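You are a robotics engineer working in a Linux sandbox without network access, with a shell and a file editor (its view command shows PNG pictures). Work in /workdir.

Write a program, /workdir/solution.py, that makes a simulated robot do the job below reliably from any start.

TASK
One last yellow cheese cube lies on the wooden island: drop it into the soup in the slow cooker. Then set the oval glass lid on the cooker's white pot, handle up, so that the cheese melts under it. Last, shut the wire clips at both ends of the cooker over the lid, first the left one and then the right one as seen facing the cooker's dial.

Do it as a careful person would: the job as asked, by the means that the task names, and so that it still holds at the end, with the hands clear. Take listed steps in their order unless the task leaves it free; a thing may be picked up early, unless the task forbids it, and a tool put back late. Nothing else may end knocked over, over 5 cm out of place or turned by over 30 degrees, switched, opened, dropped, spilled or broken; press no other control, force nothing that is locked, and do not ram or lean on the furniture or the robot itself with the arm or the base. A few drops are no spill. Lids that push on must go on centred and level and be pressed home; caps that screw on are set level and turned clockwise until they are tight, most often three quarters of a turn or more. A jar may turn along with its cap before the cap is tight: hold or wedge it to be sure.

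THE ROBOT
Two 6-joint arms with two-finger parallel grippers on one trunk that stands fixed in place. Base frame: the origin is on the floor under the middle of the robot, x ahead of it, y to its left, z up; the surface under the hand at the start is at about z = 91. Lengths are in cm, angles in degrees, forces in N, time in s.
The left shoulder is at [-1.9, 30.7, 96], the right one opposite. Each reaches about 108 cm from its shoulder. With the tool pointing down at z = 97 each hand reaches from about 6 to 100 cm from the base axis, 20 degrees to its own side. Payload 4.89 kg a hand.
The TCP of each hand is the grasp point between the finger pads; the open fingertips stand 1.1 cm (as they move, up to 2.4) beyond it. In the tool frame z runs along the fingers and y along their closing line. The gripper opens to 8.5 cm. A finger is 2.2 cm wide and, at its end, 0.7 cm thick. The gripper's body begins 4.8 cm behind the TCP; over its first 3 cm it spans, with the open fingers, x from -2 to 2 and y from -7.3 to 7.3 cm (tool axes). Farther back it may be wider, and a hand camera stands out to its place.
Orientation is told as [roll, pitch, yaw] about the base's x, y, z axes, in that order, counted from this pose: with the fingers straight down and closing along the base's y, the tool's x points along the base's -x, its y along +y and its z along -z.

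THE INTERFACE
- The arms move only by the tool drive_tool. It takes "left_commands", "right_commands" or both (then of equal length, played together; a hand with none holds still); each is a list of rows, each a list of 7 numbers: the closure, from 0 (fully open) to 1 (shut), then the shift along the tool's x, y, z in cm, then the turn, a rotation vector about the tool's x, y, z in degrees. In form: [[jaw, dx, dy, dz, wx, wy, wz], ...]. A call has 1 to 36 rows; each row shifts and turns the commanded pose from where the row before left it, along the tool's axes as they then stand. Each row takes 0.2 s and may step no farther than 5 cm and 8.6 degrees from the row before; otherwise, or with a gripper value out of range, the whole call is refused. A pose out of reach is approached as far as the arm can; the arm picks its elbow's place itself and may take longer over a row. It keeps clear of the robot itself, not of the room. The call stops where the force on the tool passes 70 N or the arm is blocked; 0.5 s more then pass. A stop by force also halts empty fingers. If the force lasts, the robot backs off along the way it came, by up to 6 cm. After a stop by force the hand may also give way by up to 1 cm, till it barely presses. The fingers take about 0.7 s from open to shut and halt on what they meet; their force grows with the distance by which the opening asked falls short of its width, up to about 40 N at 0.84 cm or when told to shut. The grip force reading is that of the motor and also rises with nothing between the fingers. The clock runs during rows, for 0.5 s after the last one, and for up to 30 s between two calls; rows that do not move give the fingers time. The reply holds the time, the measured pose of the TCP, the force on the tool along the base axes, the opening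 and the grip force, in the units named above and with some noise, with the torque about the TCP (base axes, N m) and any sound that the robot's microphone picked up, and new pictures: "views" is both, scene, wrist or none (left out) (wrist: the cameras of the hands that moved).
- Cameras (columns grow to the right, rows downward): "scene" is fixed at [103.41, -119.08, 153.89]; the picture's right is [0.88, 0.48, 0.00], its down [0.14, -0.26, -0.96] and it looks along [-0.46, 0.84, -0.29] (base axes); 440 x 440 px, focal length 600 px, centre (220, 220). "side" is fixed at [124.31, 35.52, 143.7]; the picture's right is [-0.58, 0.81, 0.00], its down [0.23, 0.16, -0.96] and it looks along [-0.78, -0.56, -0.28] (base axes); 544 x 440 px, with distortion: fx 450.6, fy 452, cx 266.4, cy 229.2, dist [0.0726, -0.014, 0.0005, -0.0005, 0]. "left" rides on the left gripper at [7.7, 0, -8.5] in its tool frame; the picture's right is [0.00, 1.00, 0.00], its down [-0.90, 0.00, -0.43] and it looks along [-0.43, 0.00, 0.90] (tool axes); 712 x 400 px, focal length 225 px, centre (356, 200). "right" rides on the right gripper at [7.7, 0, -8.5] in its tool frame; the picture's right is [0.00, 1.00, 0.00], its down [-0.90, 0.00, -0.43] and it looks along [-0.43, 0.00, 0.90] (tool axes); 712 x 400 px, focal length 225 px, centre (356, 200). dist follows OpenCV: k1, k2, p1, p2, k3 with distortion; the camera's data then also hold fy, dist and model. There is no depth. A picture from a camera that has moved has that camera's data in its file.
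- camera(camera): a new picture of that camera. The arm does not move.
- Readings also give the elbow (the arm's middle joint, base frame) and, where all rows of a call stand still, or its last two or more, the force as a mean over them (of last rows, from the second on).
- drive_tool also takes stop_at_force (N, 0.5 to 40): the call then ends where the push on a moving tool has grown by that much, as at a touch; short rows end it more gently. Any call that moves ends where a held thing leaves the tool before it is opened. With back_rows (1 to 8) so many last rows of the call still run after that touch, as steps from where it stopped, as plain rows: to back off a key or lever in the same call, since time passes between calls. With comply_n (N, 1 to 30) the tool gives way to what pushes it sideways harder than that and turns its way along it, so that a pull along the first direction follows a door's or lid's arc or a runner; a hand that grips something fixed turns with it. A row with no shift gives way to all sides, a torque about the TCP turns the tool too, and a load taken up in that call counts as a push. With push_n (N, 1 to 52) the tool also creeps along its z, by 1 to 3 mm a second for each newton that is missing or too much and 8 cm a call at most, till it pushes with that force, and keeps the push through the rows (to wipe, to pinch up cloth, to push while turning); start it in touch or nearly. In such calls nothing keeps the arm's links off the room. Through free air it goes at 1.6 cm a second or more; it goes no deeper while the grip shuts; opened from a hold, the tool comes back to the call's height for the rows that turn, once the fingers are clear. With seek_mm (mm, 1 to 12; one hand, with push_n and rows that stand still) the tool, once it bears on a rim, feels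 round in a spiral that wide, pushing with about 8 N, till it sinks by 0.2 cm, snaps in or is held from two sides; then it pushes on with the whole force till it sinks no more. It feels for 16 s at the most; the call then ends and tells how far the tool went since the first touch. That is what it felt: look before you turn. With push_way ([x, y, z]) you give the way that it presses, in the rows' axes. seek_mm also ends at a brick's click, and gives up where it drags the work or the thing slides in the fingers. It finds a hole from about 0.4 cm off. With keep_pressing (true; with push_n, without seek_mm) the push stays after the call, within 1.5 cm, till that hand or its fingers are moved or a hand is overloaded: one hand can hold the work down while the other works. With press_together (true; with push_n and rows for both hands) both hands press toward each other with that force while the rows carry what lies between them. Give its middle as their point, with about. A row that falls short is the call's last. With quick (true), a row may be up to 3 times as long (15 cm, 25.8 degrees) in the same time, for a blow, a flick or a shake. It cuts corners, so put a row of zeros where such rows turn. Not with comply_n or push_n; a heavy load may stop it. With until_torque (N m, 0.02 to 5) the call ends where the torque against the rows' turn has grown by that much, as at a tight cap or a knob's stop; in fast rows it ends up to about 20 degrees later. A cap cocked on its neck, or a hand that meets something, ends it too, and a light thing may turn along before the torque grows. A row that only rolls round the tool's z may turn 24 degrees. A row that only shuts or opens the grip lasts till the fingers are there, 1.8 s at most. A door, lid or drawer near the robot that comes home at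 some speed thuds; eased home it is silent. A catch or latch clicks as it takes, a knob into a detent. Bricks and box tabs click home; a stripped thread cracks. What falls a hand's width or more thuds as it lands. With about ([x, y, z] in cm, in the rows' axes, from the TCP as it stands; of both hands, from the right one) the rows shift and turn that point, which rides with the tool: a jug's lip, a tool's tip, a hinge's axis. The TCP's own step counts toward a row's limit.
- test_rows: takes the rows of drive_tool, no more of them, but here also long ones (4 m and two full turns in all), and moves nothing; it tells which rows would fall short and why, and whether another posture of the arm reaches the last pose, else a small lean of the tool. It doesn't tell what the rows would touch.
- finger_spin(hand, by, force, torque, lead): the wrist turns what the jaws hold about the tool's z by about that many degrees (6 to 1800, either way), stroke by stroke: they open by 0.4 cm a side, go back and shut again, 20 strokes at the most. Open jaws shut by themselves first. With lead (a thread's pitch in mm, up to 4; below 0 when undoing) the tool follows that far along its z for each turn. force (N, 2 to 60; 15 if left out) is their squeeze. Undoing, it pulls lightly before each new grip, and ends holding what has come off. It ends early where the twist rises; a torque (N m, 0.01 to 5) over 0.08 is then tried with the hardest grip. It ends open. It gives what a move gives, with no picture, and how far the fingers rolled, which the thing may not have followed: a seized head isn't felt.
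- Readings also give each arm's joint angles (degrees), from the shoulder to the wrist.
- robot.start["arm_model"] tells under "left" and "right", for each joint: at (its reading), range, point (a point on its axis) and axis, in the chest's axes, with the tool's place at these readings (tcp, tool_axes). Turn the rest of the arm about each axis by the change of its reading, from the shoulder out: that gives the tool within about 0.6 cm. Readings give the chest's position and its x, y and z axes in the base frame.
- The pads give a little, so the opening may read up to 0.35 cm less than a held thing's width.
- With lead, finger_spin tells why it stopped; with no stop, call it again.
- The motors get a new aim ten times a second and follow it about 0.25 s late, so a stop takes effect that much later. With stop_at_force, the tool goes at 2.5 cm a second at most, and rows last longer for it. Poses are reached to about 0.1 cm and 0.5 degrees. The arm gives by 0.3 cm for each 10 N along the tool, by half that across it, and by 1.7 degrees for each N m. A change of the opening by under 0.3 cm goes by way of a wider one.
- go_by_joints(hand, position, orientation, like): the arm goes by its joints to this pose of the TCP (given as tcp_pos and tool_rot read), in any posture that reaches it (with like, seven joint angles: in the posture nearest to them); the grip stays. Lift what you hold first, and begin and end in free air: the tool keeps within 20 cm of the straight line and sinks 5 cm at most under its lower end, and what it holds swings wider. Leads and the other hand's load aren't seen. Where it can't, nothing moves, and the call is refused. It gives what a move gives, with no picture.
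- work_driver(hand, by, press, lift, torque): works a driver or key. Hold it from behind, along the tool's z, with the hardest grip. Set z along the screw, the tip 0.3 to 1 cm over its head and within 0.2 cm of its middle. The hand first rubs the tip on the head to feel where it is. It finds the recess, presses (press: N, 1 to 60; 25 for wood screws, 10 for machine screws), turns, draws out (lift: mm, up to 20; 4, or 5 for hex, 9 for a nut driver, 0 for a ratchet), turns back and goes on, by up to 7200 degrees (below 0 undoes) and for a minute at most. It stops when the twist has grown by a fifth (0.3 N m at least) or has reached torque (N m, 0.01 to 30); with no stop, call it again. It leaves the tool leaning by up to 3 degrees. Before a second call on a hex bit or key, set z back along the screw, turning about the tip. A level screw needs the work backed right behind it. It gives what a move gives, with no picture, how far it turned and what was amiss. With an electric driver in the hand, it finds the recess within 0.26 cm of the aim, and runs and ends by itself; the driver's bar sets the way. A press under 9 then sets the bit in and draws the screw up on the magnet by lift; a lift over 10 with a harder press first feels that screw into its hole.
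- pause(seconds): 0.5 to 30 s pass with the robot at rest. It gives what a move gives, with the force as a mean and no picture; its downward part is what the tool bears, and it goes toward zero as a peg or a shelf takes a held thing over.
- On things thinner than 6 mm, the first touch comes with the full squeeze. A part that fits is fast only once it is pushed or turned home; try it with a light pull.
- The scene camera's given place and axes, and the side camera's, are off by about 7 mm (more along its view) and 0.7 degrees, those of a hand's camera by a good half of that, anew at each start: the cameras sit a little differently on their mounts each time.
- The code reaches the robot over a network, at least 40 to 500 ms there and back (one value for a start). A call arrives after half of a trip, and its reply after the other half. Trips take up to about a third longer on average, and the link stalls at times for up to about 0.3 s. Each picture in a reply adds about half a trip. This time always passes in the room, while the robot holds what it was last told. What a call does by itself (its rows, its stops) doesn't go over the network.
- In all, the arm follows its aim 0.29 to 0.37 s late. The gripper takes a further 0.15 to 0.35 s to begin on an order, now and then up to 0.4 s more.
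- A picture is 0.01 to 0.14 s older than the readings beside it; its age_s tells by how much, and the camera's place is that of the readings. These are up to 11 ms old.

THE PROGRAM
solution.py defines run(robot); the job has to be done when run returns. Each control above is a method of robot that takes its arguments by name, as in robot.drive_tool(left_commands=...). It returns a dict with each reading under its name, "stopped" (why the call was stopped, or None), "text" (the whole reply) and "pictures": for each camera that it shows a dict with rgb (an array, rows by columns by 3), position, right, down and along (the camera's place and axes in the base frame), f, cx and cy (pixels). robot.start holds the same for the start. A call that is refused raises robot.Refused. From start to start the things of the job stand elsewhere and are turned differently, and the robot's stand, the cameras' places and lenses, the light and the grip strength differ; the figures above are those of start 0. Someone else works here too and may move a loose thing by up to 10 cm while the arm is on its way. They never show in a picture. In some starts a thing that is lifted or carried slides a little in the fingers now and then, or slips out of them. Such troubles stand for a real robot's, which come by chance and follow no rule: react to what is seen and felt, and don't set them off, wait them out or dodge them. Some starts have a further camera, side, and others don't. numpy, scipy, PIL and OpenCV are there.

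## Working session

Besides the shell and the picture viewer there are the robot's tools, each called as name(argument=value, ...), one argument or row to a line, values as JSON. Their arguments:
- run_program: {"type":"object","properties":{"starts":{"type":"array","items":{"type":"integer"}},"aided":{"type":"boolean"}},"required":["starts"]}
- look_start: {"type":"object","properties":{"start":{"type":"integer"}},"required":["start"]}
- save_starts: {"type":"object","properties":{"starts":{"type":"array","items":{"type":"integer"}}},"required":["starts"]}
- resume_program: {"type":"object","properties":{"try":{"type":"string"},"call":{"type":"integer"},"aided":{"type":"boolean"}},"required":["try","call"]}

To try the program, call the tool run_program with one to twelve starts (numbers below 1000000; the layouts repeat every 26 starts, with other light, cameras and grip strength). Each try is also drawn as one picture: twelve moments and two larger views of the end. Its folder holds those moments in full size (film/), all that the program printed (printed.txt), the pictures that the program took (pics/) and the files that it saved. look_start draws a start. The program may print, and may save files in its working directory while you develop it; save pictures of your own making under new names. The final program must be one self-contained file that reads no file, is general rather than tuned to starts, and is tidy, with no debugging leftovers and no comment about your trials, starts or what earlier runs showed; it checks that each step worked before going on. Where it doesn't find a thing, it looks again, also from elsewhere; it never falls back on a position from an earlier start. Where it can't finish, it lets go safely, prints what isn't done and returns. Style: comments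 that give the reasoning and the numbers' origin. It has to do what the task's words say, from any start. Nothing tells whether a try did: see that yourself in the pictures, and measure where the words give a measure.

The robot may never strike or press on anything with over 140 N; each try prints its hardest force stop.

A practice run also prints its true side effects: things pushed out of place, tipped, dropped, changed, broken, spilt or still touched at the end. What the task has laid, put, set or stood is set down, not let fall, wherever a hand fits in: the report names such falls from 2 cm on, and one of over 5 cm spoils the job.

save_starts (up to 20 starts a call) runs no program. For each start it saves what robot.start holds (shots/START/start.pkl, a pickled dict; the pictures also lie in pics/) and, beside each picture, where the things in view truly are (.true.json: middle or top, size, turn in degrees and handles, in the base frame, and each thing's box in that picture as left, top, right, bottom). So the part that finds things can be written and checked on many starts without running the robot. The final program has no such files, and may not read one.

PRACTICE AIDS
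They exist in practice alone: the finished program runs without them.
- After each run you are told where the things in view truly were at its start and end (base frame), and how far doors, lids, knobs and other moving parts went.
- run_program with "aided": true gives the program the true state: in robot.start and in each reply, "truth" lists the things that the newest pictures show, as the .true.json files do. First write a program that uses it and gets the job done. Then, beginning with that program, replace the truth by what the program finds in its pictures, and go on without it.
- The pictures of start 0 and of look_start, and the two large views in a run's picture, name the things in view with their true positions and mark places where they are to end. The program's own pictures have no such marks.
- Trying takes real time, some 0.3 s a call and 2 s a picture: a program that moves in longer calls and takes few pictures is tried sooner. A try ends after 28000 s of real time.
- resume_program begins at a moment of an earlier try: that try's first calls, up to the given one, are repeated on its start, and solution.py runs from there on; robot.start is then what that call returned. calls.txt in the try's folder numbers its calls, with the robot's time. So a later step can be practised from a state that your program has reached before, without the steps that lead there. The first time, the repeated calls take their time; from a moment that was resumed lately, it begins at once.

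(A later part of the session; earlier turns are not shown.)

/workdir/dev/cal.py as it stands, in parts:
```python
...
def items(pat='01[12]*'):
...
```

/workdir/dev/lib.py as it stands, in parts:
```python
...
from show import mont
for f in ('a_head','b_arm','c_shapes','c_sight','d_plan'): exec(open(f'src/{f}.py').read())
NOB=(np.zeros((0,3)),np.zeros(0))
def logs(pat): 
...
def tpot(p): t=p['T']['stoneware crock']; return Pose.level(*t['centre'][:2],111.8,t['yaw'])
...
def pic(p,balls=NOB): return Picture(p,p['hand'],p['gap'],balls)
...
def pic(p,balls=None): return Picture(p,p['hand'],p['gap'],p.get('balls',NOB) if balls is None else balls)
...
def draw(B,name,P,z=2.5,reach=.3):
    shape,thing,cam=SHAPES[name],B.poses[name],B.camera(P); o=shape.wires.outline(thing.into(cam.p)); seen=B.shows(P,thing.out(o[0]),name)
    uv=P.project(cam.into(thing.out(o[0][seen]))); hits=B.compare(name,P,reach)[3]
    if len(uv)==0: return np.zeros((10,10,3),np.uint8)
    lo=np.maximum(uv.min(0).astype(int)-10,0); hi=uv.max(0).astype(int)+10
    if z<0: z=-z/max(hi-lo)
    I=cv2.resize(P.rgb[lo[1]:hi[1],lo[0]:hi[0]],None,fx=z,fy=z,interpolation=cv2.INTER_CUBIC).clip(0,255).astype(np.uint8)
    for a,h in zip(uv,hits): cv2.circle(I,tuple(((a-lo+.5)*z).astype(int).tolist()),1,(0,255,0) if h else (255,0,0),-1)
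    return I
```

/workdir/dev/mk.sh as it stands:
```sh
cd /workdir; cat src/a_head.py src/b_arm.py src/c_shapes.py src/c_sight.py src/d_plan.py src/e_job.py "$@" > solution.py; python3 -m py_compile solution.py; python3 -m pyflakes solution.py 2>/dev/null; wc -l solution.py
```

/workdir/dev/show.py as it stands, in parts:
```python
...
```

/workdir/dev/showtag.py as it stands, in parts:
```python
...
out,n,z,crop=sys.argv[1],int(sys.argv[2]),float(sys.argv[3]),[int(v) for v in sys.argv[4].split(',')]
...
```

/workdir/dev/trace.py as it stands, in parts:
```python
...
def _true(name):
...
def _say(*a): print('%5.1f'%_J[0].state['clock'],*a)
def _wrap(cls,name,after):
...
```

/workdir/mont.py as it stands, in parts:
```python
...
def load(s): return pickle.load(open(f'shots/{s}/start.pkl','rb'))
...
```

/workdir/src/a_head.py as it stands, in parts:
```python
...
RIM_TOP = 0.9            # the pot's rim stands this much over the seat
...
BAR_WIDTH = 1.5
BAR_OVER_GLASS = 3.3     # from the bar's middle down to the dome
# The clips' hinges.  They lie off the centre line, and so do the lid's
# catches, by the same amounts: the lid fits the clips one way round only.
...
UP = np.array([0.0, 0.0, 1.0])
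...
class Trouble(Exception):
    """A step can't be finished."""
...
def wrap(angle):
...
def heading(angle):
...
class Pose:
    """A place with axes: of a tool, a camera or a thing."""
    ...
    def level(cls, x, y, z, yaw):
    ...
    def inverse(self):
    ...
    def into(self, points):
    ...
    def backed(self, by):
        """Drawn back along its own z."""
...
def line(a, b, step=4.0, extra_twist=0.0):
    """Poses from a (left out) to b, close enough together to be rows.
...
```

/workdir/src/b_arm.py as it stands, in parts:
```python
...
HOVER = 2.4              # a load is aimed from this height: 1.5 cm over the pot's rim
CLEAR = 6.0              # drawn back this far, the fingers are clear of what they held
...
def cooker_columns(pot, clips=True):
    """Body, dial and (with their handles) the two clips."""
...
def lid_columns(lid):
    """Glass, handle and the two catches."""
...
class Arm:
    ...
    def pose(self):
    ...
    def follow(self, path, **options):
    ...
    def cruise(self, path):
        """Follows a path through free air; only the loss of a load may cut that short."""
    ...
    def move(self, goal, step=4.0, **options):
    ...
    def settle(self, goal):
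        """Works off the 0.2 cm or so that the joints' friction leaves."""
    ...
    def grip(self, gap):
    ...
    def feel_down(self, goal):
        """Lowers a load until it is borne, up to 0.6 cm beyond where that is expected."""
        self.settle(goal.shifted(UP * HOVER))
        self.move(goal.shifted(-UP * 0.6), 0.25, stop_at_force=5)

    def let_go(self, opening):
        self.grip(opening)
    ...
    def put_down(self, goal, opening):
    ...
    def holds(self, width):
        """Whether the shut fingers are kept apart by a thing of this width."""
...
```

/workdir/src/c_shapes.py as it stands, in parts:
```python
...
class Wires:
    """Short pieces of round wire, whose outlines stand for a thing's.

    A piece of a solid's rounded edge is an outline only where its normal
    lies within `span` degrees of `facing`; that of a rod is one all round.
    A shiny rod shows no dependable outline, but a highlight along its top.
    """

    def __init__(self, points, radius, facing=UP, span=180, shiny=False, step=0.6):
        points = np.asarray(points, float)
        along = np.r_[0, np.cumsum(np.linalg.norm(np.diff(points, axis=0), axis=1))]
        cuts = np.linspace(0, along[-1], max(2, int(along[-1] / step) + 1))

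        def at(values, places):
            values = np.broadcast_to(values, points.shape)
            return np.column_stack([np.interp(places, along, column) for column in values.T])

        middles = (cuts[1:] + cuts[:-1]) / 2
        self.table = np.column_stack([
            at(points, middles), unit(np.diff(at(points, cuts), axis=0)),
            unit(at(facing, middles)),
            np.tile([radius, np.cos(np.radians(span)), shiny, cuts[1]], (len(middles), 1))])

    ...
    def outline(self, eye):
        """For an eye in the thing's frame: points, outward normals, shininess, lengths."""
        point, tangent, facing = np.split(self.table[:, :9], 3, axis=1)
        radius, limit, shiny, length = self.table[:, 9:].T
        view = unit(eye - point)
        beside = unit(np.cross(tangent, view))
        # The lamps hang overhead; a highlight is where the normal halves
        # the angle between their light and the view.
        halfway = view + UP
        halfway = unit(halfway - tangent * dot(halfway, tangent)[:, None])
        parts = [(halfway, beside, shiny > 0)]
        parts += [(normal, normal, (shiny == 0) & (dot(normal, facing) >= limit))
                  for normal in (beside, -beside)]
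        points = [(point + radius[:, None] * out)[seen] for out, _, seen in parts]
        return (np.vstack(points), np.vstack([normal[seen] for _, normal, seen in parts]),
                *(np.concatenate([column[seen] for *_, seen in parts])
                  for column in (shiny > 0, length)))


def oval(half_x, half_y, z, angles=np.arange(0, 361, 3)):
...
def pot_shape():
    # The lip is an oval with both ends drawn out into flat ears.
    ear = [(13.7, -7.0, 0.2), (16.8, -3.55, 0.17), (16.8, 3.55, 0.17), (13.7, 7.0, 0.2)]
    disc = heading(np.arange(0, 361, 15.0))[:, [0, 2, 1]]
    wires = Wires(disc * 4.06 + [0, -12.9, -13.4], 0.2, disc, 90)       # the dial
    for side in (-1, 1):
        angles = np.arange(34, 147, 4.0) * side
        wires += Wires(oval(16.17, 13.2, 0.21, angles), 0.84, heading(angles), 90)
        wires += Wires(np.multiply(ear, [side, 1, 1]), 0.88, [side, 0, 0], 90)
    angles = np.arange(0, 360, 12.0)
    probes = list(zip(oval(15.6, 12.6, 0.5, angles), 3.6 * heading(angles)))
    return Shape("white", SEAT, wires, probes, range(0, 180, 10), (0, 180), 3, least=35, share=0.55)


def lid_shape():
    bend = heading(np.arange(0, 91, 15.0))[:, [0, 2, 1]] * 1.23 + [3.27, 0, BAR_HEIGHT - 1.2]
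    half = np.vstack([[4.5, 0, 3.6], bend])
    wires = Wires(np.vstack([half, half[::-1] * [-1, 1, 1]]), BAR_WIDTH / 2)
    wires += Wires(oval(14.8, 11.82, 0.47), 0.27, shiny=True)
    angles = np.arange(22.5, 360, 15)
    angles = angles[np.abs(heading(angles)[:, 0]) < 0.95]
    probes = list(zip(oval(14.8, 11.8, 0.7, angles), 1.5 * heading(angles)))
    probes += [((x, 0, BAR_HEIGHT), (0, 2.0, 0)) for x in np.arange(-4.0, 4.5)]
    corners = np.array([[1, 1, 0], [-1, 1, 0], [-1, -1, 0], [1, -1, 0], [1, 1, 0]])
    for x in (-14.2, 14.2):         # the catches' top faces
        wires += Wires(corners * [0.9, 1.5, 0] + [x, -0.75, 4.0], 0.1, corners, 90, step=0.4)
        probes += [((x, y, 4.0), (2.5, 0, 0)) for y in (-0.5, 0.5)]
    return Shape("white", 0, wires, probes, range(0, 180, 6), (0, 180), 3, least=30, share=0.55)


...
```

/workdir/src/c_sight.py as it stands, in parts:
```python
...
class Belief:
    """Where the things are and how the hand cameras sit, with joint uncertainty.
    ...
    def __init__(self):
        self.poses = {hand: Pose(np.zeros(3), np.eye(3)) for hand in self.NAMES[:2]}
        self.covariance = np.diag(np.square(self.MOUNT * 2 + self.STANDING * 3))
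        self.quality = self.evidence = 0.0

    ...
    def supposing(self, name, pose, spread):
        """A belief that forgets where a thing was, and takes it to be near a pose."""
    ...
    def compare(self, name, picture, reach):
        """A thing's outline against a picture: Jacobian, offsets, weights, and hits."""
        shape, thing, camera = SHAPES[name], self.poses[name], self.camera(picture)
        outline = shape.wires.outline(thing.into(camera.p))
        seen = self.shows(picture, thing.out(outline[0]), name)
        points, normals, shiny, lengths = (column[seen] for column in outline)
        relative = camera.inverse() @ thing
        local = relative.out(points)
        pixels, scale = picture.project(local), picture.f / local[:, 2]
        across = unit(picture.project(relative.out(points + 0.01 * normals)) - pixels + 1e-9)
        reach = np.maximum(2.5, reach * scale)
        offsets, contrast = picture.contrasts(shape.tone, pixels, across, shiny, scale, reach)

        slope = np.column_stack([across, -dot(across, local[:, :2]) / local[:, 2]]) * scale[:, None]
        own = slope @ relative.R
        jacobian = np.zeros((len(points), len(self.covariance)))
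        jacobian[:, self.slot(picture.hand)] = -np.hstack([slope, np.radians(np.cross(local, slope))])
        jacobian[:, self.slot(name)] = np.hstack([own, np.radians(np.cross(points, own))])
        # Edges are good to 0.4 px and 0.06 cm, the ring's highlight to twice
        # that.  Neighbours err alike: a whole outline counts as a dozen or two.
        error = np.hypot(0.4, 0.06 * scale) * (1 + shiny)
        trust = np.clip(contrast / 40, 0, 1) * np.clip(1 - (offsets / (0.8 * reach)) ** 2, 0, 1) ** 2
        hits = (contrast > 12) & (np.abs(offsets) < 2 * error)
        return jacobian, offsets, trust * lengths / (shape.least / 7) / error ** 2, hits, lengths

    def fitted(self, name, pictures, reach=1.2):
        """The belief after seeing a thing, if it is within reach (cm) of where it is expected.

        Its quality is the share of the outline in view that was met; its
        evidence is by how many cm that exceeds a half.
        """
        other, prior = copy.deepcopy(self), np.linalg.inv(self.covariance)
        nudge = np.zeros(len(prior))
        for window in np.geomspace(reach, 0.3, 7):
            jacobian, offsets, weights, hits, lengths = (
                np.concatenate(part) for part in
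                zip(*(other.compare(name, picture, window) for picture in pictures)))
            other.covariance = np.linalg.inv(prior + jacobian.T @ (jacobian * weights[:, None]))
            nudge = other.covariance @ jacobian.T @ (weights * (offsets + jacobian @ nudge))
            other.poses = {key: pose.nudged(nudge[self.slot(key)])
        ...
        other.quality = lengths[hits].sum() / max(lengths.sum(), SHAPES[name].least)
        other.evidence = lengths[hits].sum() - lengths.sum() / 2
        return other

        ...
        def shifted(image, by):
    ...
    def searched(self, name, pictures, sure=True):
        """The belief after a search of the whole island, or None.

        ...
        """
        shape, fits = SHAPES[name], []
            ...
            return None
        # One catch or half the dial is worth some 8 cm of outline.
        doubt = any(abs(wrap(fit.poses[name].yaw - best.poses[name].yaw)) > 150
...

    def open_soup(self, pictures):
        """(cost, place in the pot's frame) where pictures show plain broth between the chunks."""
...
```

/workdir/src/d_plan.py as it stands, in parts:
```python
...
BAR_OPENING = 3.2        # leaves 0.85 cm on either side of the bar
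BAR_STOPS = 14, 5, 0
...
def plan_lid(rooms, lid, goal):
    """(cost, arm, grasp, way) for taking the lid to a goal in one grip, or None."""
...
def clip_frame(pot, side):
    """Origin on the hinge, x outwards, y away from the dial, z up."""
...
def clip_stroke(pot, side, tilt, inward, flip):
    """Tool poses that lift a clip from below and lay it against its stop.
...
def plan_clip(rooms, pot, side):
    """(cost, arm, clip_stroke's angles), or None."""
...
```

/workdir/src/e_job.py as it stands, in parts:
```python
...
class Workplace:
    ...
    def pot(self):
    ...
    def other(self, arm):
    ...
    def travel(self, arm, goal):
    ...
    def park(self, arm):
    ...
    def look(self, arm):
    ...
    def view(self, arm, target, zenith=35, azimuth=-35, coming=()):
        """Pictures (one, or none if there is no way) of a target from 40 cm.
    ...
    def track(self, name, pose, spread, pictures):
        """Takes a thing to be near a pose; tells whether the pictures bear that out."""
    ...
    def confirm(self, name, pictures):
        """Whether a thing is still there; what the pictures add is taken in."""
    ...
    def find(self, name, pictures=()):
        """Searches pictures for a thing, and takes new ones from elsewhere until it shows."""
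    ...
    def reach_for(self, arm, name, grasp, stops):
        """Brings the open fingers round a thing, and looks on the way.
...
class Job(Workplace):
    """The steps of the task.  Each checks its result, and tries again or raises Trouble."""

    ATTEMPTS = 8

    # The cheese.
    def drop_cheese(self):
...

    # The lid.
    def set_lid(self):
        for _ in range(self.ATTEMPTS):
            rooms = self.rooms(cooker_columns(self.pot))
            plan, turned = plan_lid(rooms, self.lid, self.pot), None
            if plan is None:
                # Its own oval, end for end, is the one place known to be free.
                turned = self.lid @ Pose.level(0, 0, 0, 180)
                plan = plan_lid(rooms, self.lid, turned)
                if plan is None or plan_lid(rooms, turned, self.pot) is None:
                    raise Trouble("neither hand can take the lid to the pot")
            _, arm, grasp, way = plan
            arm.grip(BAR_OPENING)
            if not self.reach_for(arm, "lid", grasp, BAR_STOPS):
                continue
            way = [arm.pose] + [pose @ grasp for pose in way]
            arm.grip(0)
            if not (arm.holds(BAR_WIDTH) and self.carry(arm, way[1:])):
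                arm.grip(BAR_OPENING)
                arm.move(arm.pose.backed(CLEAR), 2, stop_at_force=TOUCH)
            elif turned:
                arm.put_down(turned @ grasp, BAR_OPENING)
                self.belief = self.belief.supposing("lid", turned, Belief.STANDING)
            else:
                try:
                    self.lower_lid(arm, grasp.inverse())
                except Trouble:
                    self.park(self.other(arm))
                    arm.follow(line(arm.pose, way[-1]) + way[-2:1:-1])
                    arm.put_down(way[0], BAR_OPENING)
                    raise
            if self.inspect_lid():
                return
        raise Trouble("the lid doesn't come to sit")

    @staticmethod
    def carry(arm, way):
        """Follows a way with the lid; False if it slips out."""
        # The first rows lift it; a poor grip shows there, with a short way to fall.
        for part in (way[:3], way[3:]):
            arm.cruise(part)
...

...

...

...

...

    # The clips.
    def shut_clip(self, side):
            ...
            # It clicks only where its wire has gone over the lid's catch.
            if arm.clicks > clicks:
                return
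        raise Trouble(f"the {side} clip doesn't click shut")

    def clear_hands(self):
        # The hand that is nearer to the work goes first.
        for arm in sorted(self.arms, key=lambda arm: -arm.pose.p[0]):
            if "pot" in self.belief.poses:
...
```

View /workdir/v/a.png

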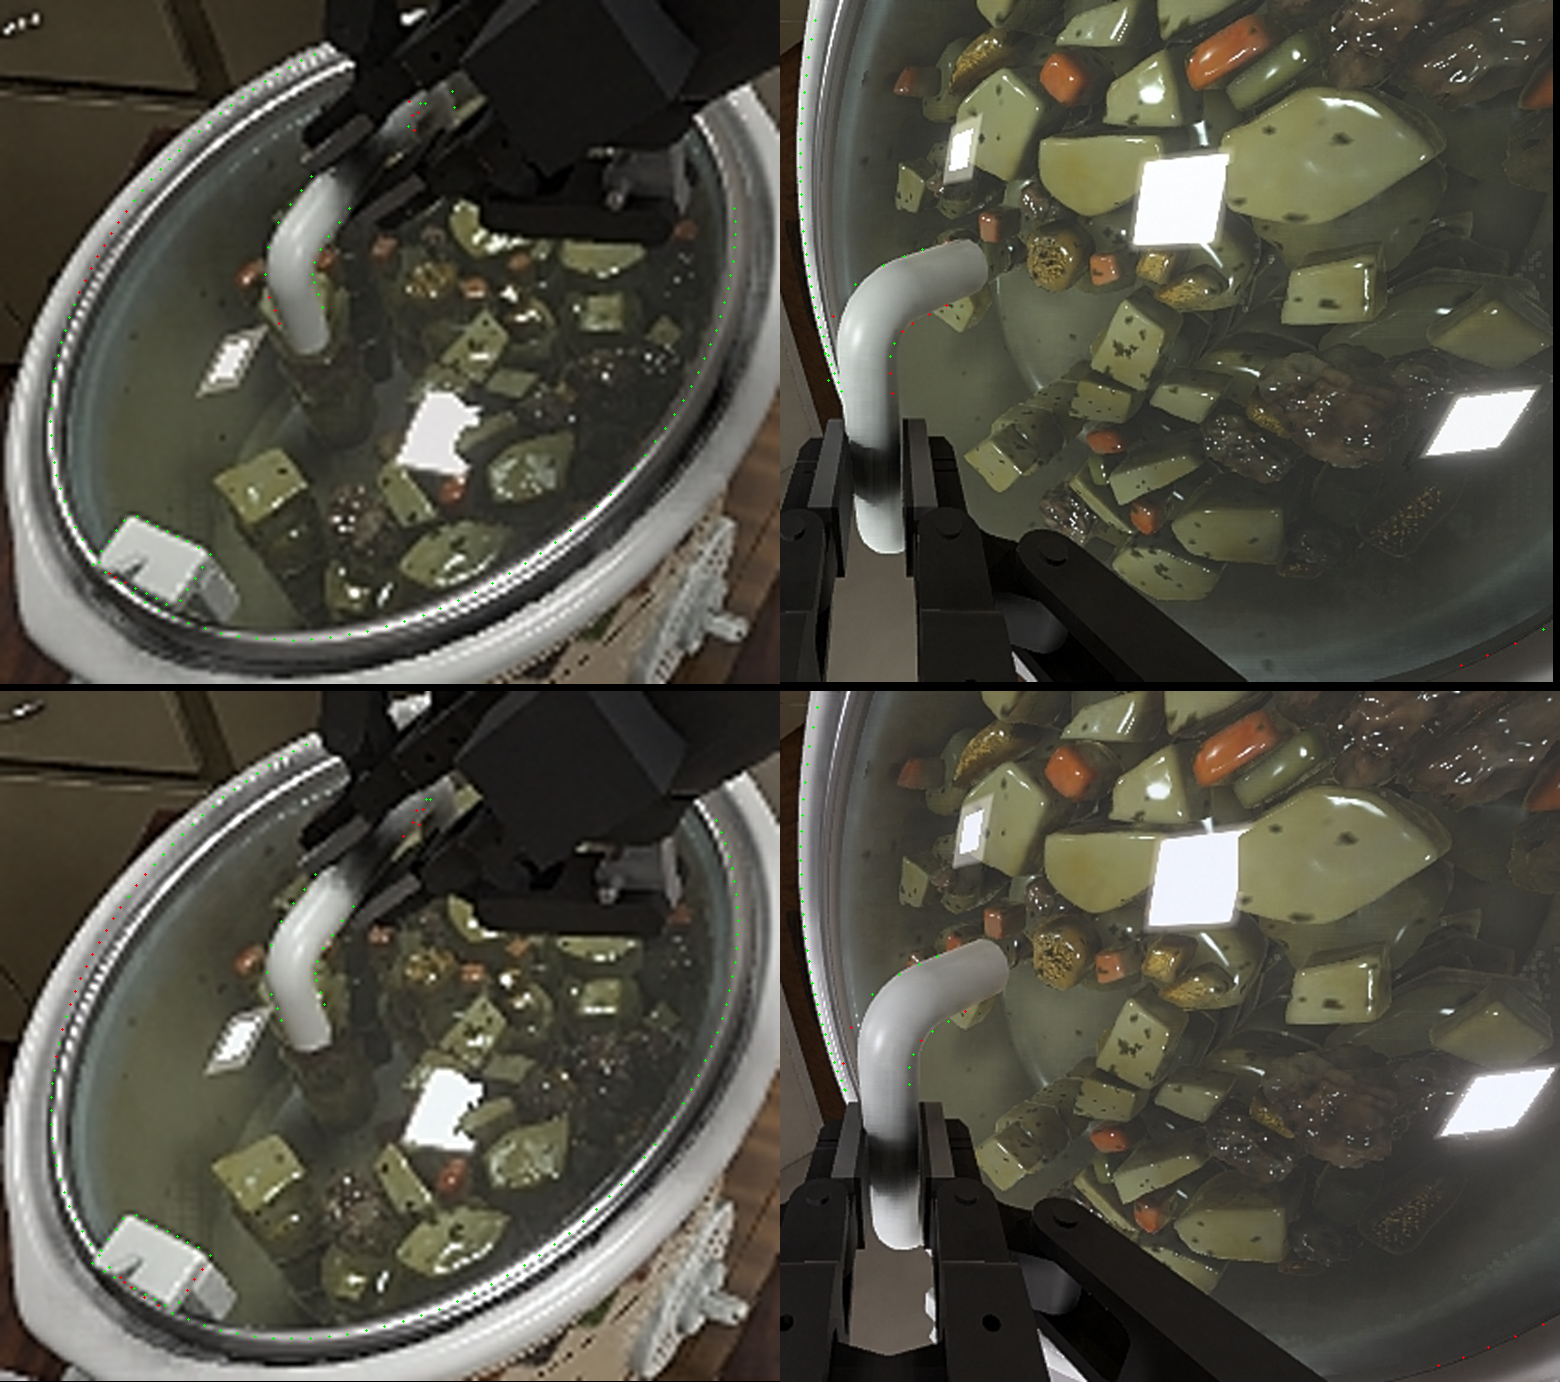

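```bash
cd /workdir; cat > dev/ed.py <<'E'
def sub(f,a,b):
    s=open(f).read(); assert s.count(a)==1,(f,a,s.count(a)); open(f,'w').write(s.replace(a,b))
def between(f,a,b,new):
    s=open(f).read(); i=s.index(a); j=s.index(b,i) if b else len(s); open(f,'w').write(s[:i]+new+s[j:])
A,B,S,C,D,J=('src/%s.py'%n for n in('a_head','b_arm','c_shapes','c_sight','d_plan','e_job'))
E
python3 - <<'E'
exec(open('dev/ed.py').read())
sub(S,'''but a highlight along its top.
''','''but a highlight along its top.
    Marks are the parts that tell one end of a thing from the other.
''')
sub(S,'shiny=False, step=0.6):\n        points','shiny=False, mark=False, step=0.6):\n        points')
sub(S,'np.tile([radius, np.cos(np.radians(span)), shiny, cuts[1]], (len(middles), 1))])','np.tile([radius, np.cos(np.radians(span)), shiny, mark, cuts[1]], (len(middles), 1))])')
sub(S,'points, outward normals, shininess, lengths."""','points, outward normals, shiny, mark, lengths."""')
sub(S,'radius, limit, shiny, length =','radius, limit, shiny, mark, length =')
sub(S,'for column in (shiny > 0, length)))','for column in (shiny > 0, mark > 0, length)))')
sub(S,'0.2, disc, 90)       # the dial','0.2, disc, 90, mark=True)      # the dial')
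sub(S,'''        wires += Wires(oval(16.17, 13.2, 0.21, angles), 0.84, heading(angles), 90)
        wires += Wires(np.multiply(ear, [side, 1, 1]), 0.88, [side, 0, 0], 90)
''','''        # From 30 degrees under the horizontal on, the lip fades into its own shade.
        wires += Wires(oval(16.17, 13.2, 0.21, angles), 0.84, heading(angles) + 0.58 * UP, 60)
        wires += Wires(np.multiply(ear, [side, 1, 1]), 0.88, [side, 0, 0.58], 60)
''')
sub(S,'''    for x in (-14.2, 14.2):         # the catches' top faces
        wires += Wires(corners * [0.9, 1.5, 0] + [x, -0.75, 4.0], 0.1, corners, 90, step=0.4)
        probes += [((x, y, 4.0), (2.5, 0, 0)) for y in (-0.5, 0.5)]
''','''    for x, y, z in CATCHES:
        wires += Wires(corners * [0.9, 1.5, 0] + [x, y, z], 0.1, corners, 90, mark=True, step=0.4)
        probes += [((x, across, z), (2.5, 0, 0)) for across in (-0.5, 0.5)]
''')
sub(A,"# The clips' hinges.","CATCHES = np.array([[-14.2, -0.75, 4.0], [14.2, -0.75, 4.0]])      # their top faces\n# The clips' hinges.")
sub(C,'points, normals, shiny, lengths = (column','points, normals, shiny, mark, lengths = (column')
sub(C,'''        return jacobian, offsets, trust * lengths / (shape.least / 7) / error ** 2, hits, lengths''','''        weights = trust * lengths / (shape.least / 7) / error ** 2
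        return jacobian, offsets, weights, hits, mark, lengths''')
sub(C,'Jacobian, offsets, weights, and hits."""','Jacobian, offsets, weights, hits and so on."""')
sub(C,'jacobian, offsets, weights, hits, lengths = (','jacobian, offsets, weights, hits, mark, lengths = (')
sub(C,'''        other.evidence = lengths[hits].sum() - lengths.sum() / 2
''','''        other.evidence = lengths @ (hits - 0.5)
        other.marks = lengths @ ((hits - 0.5) * mark)
''')
sub(C,'''evidence is by how many cm that exceeds a half.''','''evidence is by how many cm that exceeds a half, and marks is the
        same for the marks alone.''')
sub(C,'self.quality = self.evidence = 0.0','self.quality = self.evidence = self.marks = 0.0')
between(C,"        # One catch or half the dial","    def open_soup",'''        if 180 not in shape.twins:
            return best
        # Either way round, most of the outline fits: the marks have to decide.
        there = [fit for fit in fits if np.linalg.norm(fit.poses[name].p - best.poses[name].p) < 2.5]
        best = max(there, key=lambda fit: fit.marks)
        rival = max([fit.marks for fit in there
                     if abs(wrap(fit.poses[name].yaw - best.poses[name].yaw)) > 90], default=0)
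        print('   marks',round(best.marks,1),round(rival,1))
        # One catch in full view is worth up to 5 cm, the dial up to 13.
        return best if not sure or (best.marks > 2 and best.marks > rival + 3) else None

''')
E
sed -i 's/hits=B.compare(name,P,reach)\[3\]/hits=B.compare(name,P,reach)[3]/' dev/lib.py
cat > dev/t12.py <<'E'
exec(open('dev/lib.py').read())
def es(b,name,t):
    if not b: return name+' NONE'
    d=b.poses[name]; e=d.p-t.p; y=wrap(d.yaw-t.yaw) if name!='cube' else (d.yaw-t.yaw+45)%90-45
    return f"{name}[{e[0]:+.2f} {e[1]:+.2f} {e[2]:+.2f} {y:+.1f}"+(f" t{d.tilt:.1f}" if d.tilt>.3 else '')+f" q{b.quality:.2f} e{b.evidence:.0f} m{b.marks:.0f}]"
for pat in sys.argv[1:]:
  for n,L in logs(pat):
    k=6 if n<'013' else [i for i,p in enumerate(L) if 'reach_for' in p['tag']][0]
    P=[pic(p) for p in L[:k]]; r=L[k-1]
    g=Belief().searched('pot',P[:4],sure=False); o=n+' rough '+es(g,'pot',tpot(r))
    B=Belief().supposing('pot',g.poses['pot'],Belief.STANDING) if g else Belief()
    if not n.startswith('011'):
      for name,t in(('pot',tpot),('lid',tlid),('cube',tcube)):
        b=B.searched(name,P); o+=' '+es(b,name,t(r)); B=b or B
    print(o)
E
(python3 dev/t12.py '011*' '013*' > /tmp/a.txt &); python3 dev/t12.py '012*'; sleep 8; cat /tmp/a.txt
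```

```text
   marks 35.7 0.0
   marks 49.4 0.0
   marks 27.2 -4.4
012_start13 rough pot[-0.39 +0.41 -0.00 +0.2 q0.97 e82 m36] pot[-0.02 +0.08 +0.01 +0.1 q0.94 e165 m49] lid[-0.01 -0.01 -0.03 -0.3 q0.94 e200 m27] cube[+0.08 -0.06 +0.02 +0.2 q0.95 e8 m0]
   marks 35.4 0.0
   marks 47.8 0.0
   marks 16.8 -2.8
012_start2 rough pot[-0.29 +0.14 -0.00 -0.1 q0.91 e117 m35] pot[-0.20 +0.15 -0.01 -0.1 q0.93 e215 m48] lid[-0.12 +0.13 -0.03 +0.3 q0.94 e115 m17] cube[-0.06 +0.12 +0.03 +5.0 q1.00 e7 m0]
   marks 30.9 0.0
   marks 43.3 0.0
   marks 25.6 -5.2
012_start24 rough pot[-0.45 -0.10 -0.00 -0.0 q0.91 e87 m31] pot[+0.01 -0.03 +0.02 -0.0 q0.92 e181 m43] lid[-0.00 -0.07 -0.05 -0.0 q0.94 e170 m26] cube[+0.05 -0.14 +0.02 +4.1 q0.95 e9 m0]
   marks 36.9 0.0
   marks 50.3 0.0
   marks 16.8 -2.8
012_start33 rough pot[-0.07 -0.03 +0.01 +0.1 q0.90 e89 m37] pot[+0.09 -0.04 +0.02 -0.0 q0.93 e187 m50] lid[+0.10 -0.06 -0.05 +0.1 q0.96 e129 m17] cube[+0.10 -0.03 +0.00 +3.3 q1.00 e7 m0]
   marks 41.8 0.0
   marks 55.4 0.0
   marks 18.4 -2.8
012_start41 rough pot[-0.33 -0.16 +0.00 -0.1 q0.91 e94 m42] pot[-0.10 -0.01 +0.02 -0.0 q0.92 e188 m55] lid[-0.08 -0.00 -0.04 -0.3 q0.94 e128 m18] cube[-0.04 +0.02 +0.02 +1.0 q1.00 e10 m0]
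   marks 49.1 0.0
   marks 60.9 0.0
   marks 35.8 -2.2
012_start6 rough pot[-0.36 -0.18 -0.00 -0.1 q0.95 e89 m49] pot[-0.18 -0.03 +0.01 -0.0 q0.94 e182 m61] lid[-0.10 -0.02 -0.04 +0.0 q0.94 e265 m36] cube[-0.09 -0.00 +0.06 +2.7 q0.95 e16 m0]
```

```bash
cd /workdir; sleep 15; cat /tmp/a.txt; python3 - <<'E'
exec(open('dev/ed.py').read())
sub(C,"        print('   marks',round(best.marks,1),round(rival,1))\n","")
between(J,"    # The lid.\n","    # The clips.",'''    # The lid.
    def set_lid(self):
        for _ in range(self.ATTEMPTS):
            rooms = self.rooms(cooker_columns(self.pot))
            plan, turned = plan_lid(rooms, self.lid, self.pot), None
            if plan is None:
                # Its own oval, end for end, is the one place known to be free.
                turned = self.lid @ Pose.level(0, 0, 0, 180)
                plan = plan_lid(rooms, self.lid, turned)
                if plan is None or plan_lid(rooms, turned, self.pot) is None:
                    raise Trouble("neither hand can take the lid to the pot")
            _, arm, grasp, way = plan
            arm.grip(BAR_OPENING)
            if not self.reach_for(arm, "lid", grasp, BAR_STOPS):
                continue
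            way = [arm.pose] + [pose @ grasp for pose in way]
            arm.grip(0)
            if not (arm.holds(BAR_WIDTH) and self.carry(arm, way[1:])):
                arm.let_go(BAR_OPENING)
            elif turned:
                arm.put_down(turned @ grasp, BAR_OPENING)
            else:
                try:
                    self.lower_lid(arm, grasp.inverse())
                except Trouble:
                    self.park(self.other(arm))
                    arm.follow(line(arm.pose, way[-1]) + way[-2:1:-1])
                    arm.put_down(way[0], BAR_OPENING)
                    raise
            if self.inspect_lid():
                break
        else:
            raise Trouble("the lid doesn't come to sit")
        for _ in range(3):
            if self.catches_off() < self.CATCH_PLAY:
                break
            self.straighten_lid()

    @staticmethod
    def carry(arm, way):
        """Follows a way with the lid; False if it slips out."""
        # The first rows lift it; a poor grip shows there, with a short way to fall.
        for part in (way[:3], way[3:]):
            arm.cruise(part)
            if not arm.holds(BAR_WIDTH):
                return False
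        return True

    def catches_off(self):
        """How far the lid's catches are beside the middle of their clips, at worst."""
        return np.abs((self.pot.into(self.lid.out(CATCHES)) - CATCHES)[:, 1]).max()

    def measure_lid(self, arm, held):
        """The lid's pose in the tool's frame, from both cameras, given a guess."""
        watching = [self.look(self.other(arm))]
        self.track("lid", arm.pose @ held, Belief.LOOSE, watching + [self.look(arm)])
        if not self.confirm("pot", watching):
            self.find("pot", watching)
        return arm.pose.inverse() @ self.lid

    def lower_lid(self, arm, held):
        """Lets the lid down into the seat, aimed by the free hand's camera, and lets go.

        The seat takes it within some 0.3 cm, and it may have slid in the fingers by more.
        """
        seat = self.pot @ held.inverse()
        self.belief = self.belief.supposing("lid", arm.pose @ held, Belief.LOOSE)
        self.view(self.other(arm), self.pot.p + UP * HOVER, 40, -70,
                  coming=line(arm.pose, seat) + [seat.backed(CLEAR)])
        held = self.measure_lid(arm, held)
        for _ in range(4):
            arm.cruise(line(arm.pose, self.pot.shifted(UP * HOVER) @ held.inverse(), 2))
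            if not arm.holds(BAR_WIDTH):
                break
            held = self.measure_lid(arm, held)
            seat = self.pot @ held.inverse()
            # On the rim it would be borne 0.9 cm too soon.
            if arm.feel_down(seat) < RIM_TOP / 2:
                break
        arm.let_go(BAR_OPENING)
        self.belief = self.belief.supposing("lid", self.pot, Belief.LOOSE)

    def inspect_lid(self):
        """Looks from both sides where the lid has been left; True if it sits in the seat."""
        on_pot = np.linalg.norm(self.lid.p - self.pot.p) < 5
        pictures = [picture for arm in self.arms for picture in self.view(arm, self.lid.p)]
        if on_pot and not self.confirm("pot", pictures):
            self.find("pot", pictures)
        if not (on_pot and self.track("lid", self.pot, Belief.LOOSE, pictures)):
            self.find("lid", pictures)
            return False
        # With one edge on the rim, its middle is 0.45 cm high and it leans by 2 degrees.
        lid = self.pot.inverse() @ self.lid
        return lid.p[2] < 0.25 and lid.tilt < 1.2

    def straighten_lid(self):
        """Turns and shifts the lid within its seat, which has more play than the clips."""
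        plan = plan_lid(self.rooms(cooker_columns(self.pot)), self.lid, self.pot)
        if plan is None:
            raise Trouble("the lid's handle is out of reach")
        _, arm, grasp, _ = plan
        arm.grip(BAR_OPENING)
        if self.reach_for(arm, "lid", grasp, BAR_STOPS):
            arm.grip(0)
            # The arm gives by 0.3 cm under the lid's 9 N: this little just unloads the seat.
            arm.move(arm.pose.shifted(UP * 0.4))
            arm.settle(self.pot.shifted(UP * 0.4) @ grasp)
            arm.move(self.pot @ grasp)
            arm.let_go(BAR_OPENING)
        if not self.inspect_lid():
            raise Trouble("the lid has come out of its seat")

''')
sub(J,"    ATTEMPTS = 8\n","    ATTEMPTS = 8\n    CATCH_PLAY = 0.35        # a clip's wire loop is about 1 cm wider than its catch\n")
sub(J,'''            if arm.clicks > clicks:
                return
''','''            if arm.clicks > clicks:
                return
            if not self.inspect_lid():
                raise Trouble("the lid has come out of its seat")
            if self.catches_off() > self.CATCH_PLAY / 2:
                self.straighten_lid()
''')
sub(B,'''        """Lowers a load until it is borne, up to 0.6 cm beyond where that is expected."""''','''        """Lowers a load until it is borne; tells how far over the goal that was."""''')
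sub(B,'''0.25, stop_at_force=5)
''','''0.25, stop_at_force=5)
        return self.pose.p[2] - goal.p[2]
''')
E
cat >> dev/trace.py <<'E'
_wrap(Job,'catches_off',lambda s,r:_say('catches off %.2f'%r))
_wrap(Job,'straighten_lid',lambda s,r:_say('STRAIGHTENED'))
E
python3 dev/showtag.py a 2 2.2 180,540,0,260 '012_start2:clipviewleft,clipviewright' '012_start33:clipviewleft,clipviewright'; cat runs/013_start8/calls.txt | sed -n 75,95p
```

```text
   marks 34.5 0.0
011_start10 rough pot[-0.45 -0.05 +0.00 -0.2 q0.92 e77 m35]
   marks 36.3 0.0
011_start11 rough pot[-0.33 -0.54 +0.01 -0.4 q0.97 e76 m36]
   marks 40.3 0.0
011_start22 rough pot[-0.28 -0.12 -0.00 -0.0 q0.90 e74 m40]
   marks 29.7 0.0
011_start24 rough pot[-0.55 -0.11 -0.00 +0.0 q0.89 e76 m30]
   marks 49.7 0.0
011_start6 rough pot[-0.48 -0.08 +0.00 +0.1 q0.97 e85 m50]
   marks 43.9 0.0
011_start8 rough pot[-0.43 +0.30 +0.00 +0.1 q0.97 e78 m44]
   marks 42.7 0.0
   marks 77.5 0.0
   marks 32.4 -6.2
013_start22 rough pot[-0.24 -0.15 -0.00 -0.2 q0.92 e81 m43] pot[-0.07 -0.06 +0.01 -0.1 q0.93 e244 m78] lid[-0.01 -0.01 -0.03 -0.5 q0.96 e243 m32] cube[-0.02 -0.08 +0.02 +0.5 q0.98 e20 m0]
   marks 29.1 0.0
   marks 42.7 0.0
   marks 17.8 -6.0
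013_start52 rough pot[-0.29 -0.45 +0.01 +0.1 q0.92 e103 m29] pot[-0.06 -0.02 +0.02 +0.1 q0.91 e192 m43] lid[-0.07 -0.13 -0.05 -0.2 q0.93 e116 m18] cube[-0.01 -0.10 +0.02 +5.4 q0.99 e7 m0]
   marks 50.3 0.0
   marks 59.1 0.0
   marks 36.8 -1.8
013_start6 rough pot[-0.36 -0.22 -0.00 -0.3 q0.95 e90 m50] pot[-0.18 -0.03 +0.01 -0.1 q0.93 e177 m59] lid[-0.09 -0.02 -0.03 +0.0 q0.94 e260 m37] cube[-0.09 -0.00 +0.05 +1.2 q0.95 e16 m0]
   marks 44.5 0.0
   marks 54.8 0.0
   marks 40.6 -4.8
013_start8 rough pot[-0.35 +0.29 +0.00 +0.2 q0.95 e81 m45] pot[-0.05 +0.07 +0.03 +0.1 q0.93 e170 m55] lid[+0.02 +0.01 -0.05 +0.3 q0.94 e229 m41] cube[+0.10 -0.00 +0.06 +8.8 q0.94 e15 m0]
75 166.7 s camera
76 169.2 s drive_tool
77 170.4 s pause
78 170.6 s camera
79 170.9 s camera
80 172.3 s drive_tool
81 175.7 s drive_tool
82 175.8 s camera
83 176.2 s camera
84 178.0 s drive_tool
85 179.6 s drive_tool
86 181.6 s drive_tool
87 181.8 s camera
88 184.7 s drive_tool
89 184.9 s camera
90 190.1 s drive_tool
91 191.7 s drive_tool
92 191.9 s camera
93 193.5 s drive_tool
94 200.6 s drive_tool
95 205.2 s drive_tool
```

View /workdir/v/a.png

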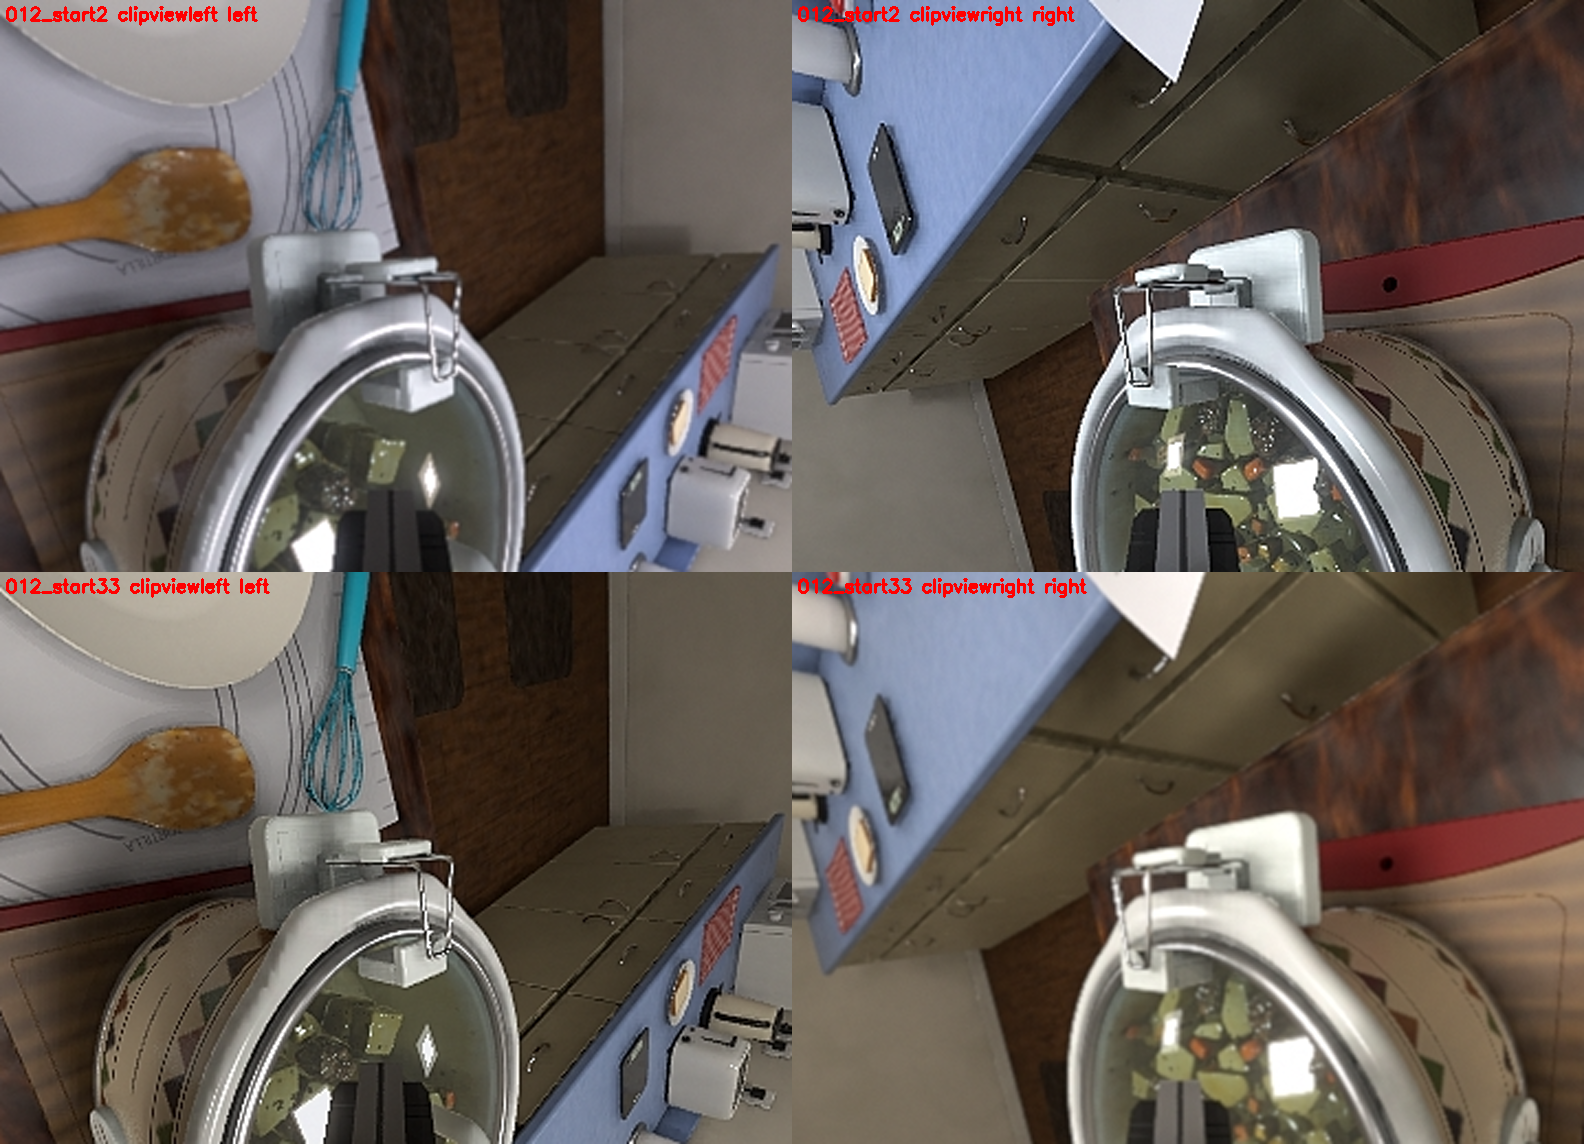

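```bash
cd /workdir; cat dev/r2.py | head -20; grep -n "12[0-9]\.\|13[0-3]\." runs/013_start52/calls.txt; cat > dev/mkexp.py <<'E'
exec(open('dev/lib.py').read())
run,idx,body=sys.argv[1],int(sys.argv[2]),open(sys.argv[3]).read()
n,L=next(logs(run)); p=L[idx]; st=pickle.load(open('shots/%d/start.pkl'%(int(run.split('start')[1])%26),'rb'))
pl={k:(v[0].tolist(),v[1].tolist()) for k,v in p['poses'].items()}
open('/tmp/exp.py','w').write(f'''
def _job(robot):
    robot.start.setdefault('arm_model',{st['arm_model']!r})
    j=Job(robot); j.belief.poses={{k:Pose(*v) for k,v in {pl!r}.items()}}; j.belief.covariance=np.array({p['cov'].tolist()!r}); j.island_front=j.pot.p[0]-52
    return j
'''+body+'''
def run(robot):
    try: _exp(_job(robot))
    finally: _pk.dump(_LOG,open('log.pkl','wb'))
''')
E
cat > dev/exp1.py <<'E'
def _skew(j,yaw):
    _,arm,grasp,_=plan_lid(j.rooms(cooker_columns(j.pot)),j.lid,j.pot); arm.grip(BAR_OPENING)
    assert j.reach_for(arm,'lid',grasp,BAR_STOPS); t=j.pot@Pose.level(0,0,0,yaw)
    arm.grip(0); arm.move(arm.pose.shifted(UP*.4)); arm.settle(t.shifted(UP*.4)@grasp); print('F',j.state[arm.name+'_ft_force'],j.state[arm.name+'_moment']); arm.move(t@grasp); arm.let_go(BAR_OPENING); j.inspect_lid()
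    print('== asked',yaw,'catches',(j.pot.into(j.lid.out(CATCHES))-CATCHES).round(2).tolist(),_true('lid'))
def _clip(j,side):
    _,arm,angles=plan_clip(j.rooms(cooker_columns(j.pot,False)+lid_columns(j.lid)),j.pot,side); j.park(j.other(arm))
    stroke=clip_stroke(j.pot,side,*angles); outward=clip_frame(j.pot,side).R[:,0]; arm.grip(0); j.travel(arm,stroke[0].backed(9).shifted(outward)); c=arm.clicks
    arm.move(stroke[0],2); arm.follow(stroke[1:-1]); arm.move(stroke[-1].shifted(-.8*outward),.25,stop_at_force=8); arm.move(arm.pose.shifted(2.5*outward+UP)); arm.move(arm.pose.backed(7).shifted(outward))
    j.view(arm,j.pot.p); print('== clip',side,arm.clicks>c,_T[side+' lid clip']['now'],_true('lid')); return arm.clicks>c
def _exp(j):
    todo=list(SIDES)
    for yaw in YAWS:
        _skew(j,yaw)
        while todo and _clip(j,todo[0]): todo.pop(0)
        if not todo: break
E
(echo "SIDES=('left','right'); YAWS=(3,2.3,1.6,.9,0)"; cat dev/exp1.py) > /tmp/b.py; python3 dev/mkexp.py 013_start52 22 /tmp/b.py; sh dev/mk.sh dev/trace.py /tmp/exp.py
```

```text
def run(robot):
    x=X(robot); a=x.arms[1]; a.jaw=1
    print(robot.start['text'], x.state['right_grasp_force'])
    for i in range(9):
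        a.move(a.pose.shifted(UP*1.0)); x.say(a,'lift z%.1f g%.1f'%(a.pose.p[2],x.state['right_grasp_force'])); 
        if a.gap<1: break
    print(x.state['text'][-400:]); x.look(a,'l'); print(x.T['glass lid'])
    if a.gap<1:
        x.T['stoneware crock']=dict(centre=[70,-10,105.5],yaw=-104)
        a.grip(BAR_OPENING); a.move(a.pose.shifted(UP*5))
        g=x.plan_lid(x.pot,[a])[3]; x.travel(a,(x.lid@g).backed(8)); a.move(x.lid@g,1); a.grip(0)
        for i in range(5):
            a.move(a.pose.shifted(UP*3.0)); a.rest(); x.say(a,'lift z%.1f g%.1f'%(a.pose.p[2],x.state['right_grasp_force'])); 
            if a.gap<1: break
        x.look(a,'l'); print(x.T['glass lid'])
61:61 120.1 s drive_tool
62:62 123.3 s drive_tool
63:63 123.6 s camera
64:64 126.5 s drive_tool
65:65 126.8 s camera
66:66 131.2 s drive_tool
67:67 132.9 s drive_tool
68:68 133.2 s camera
1421 solution.py
```

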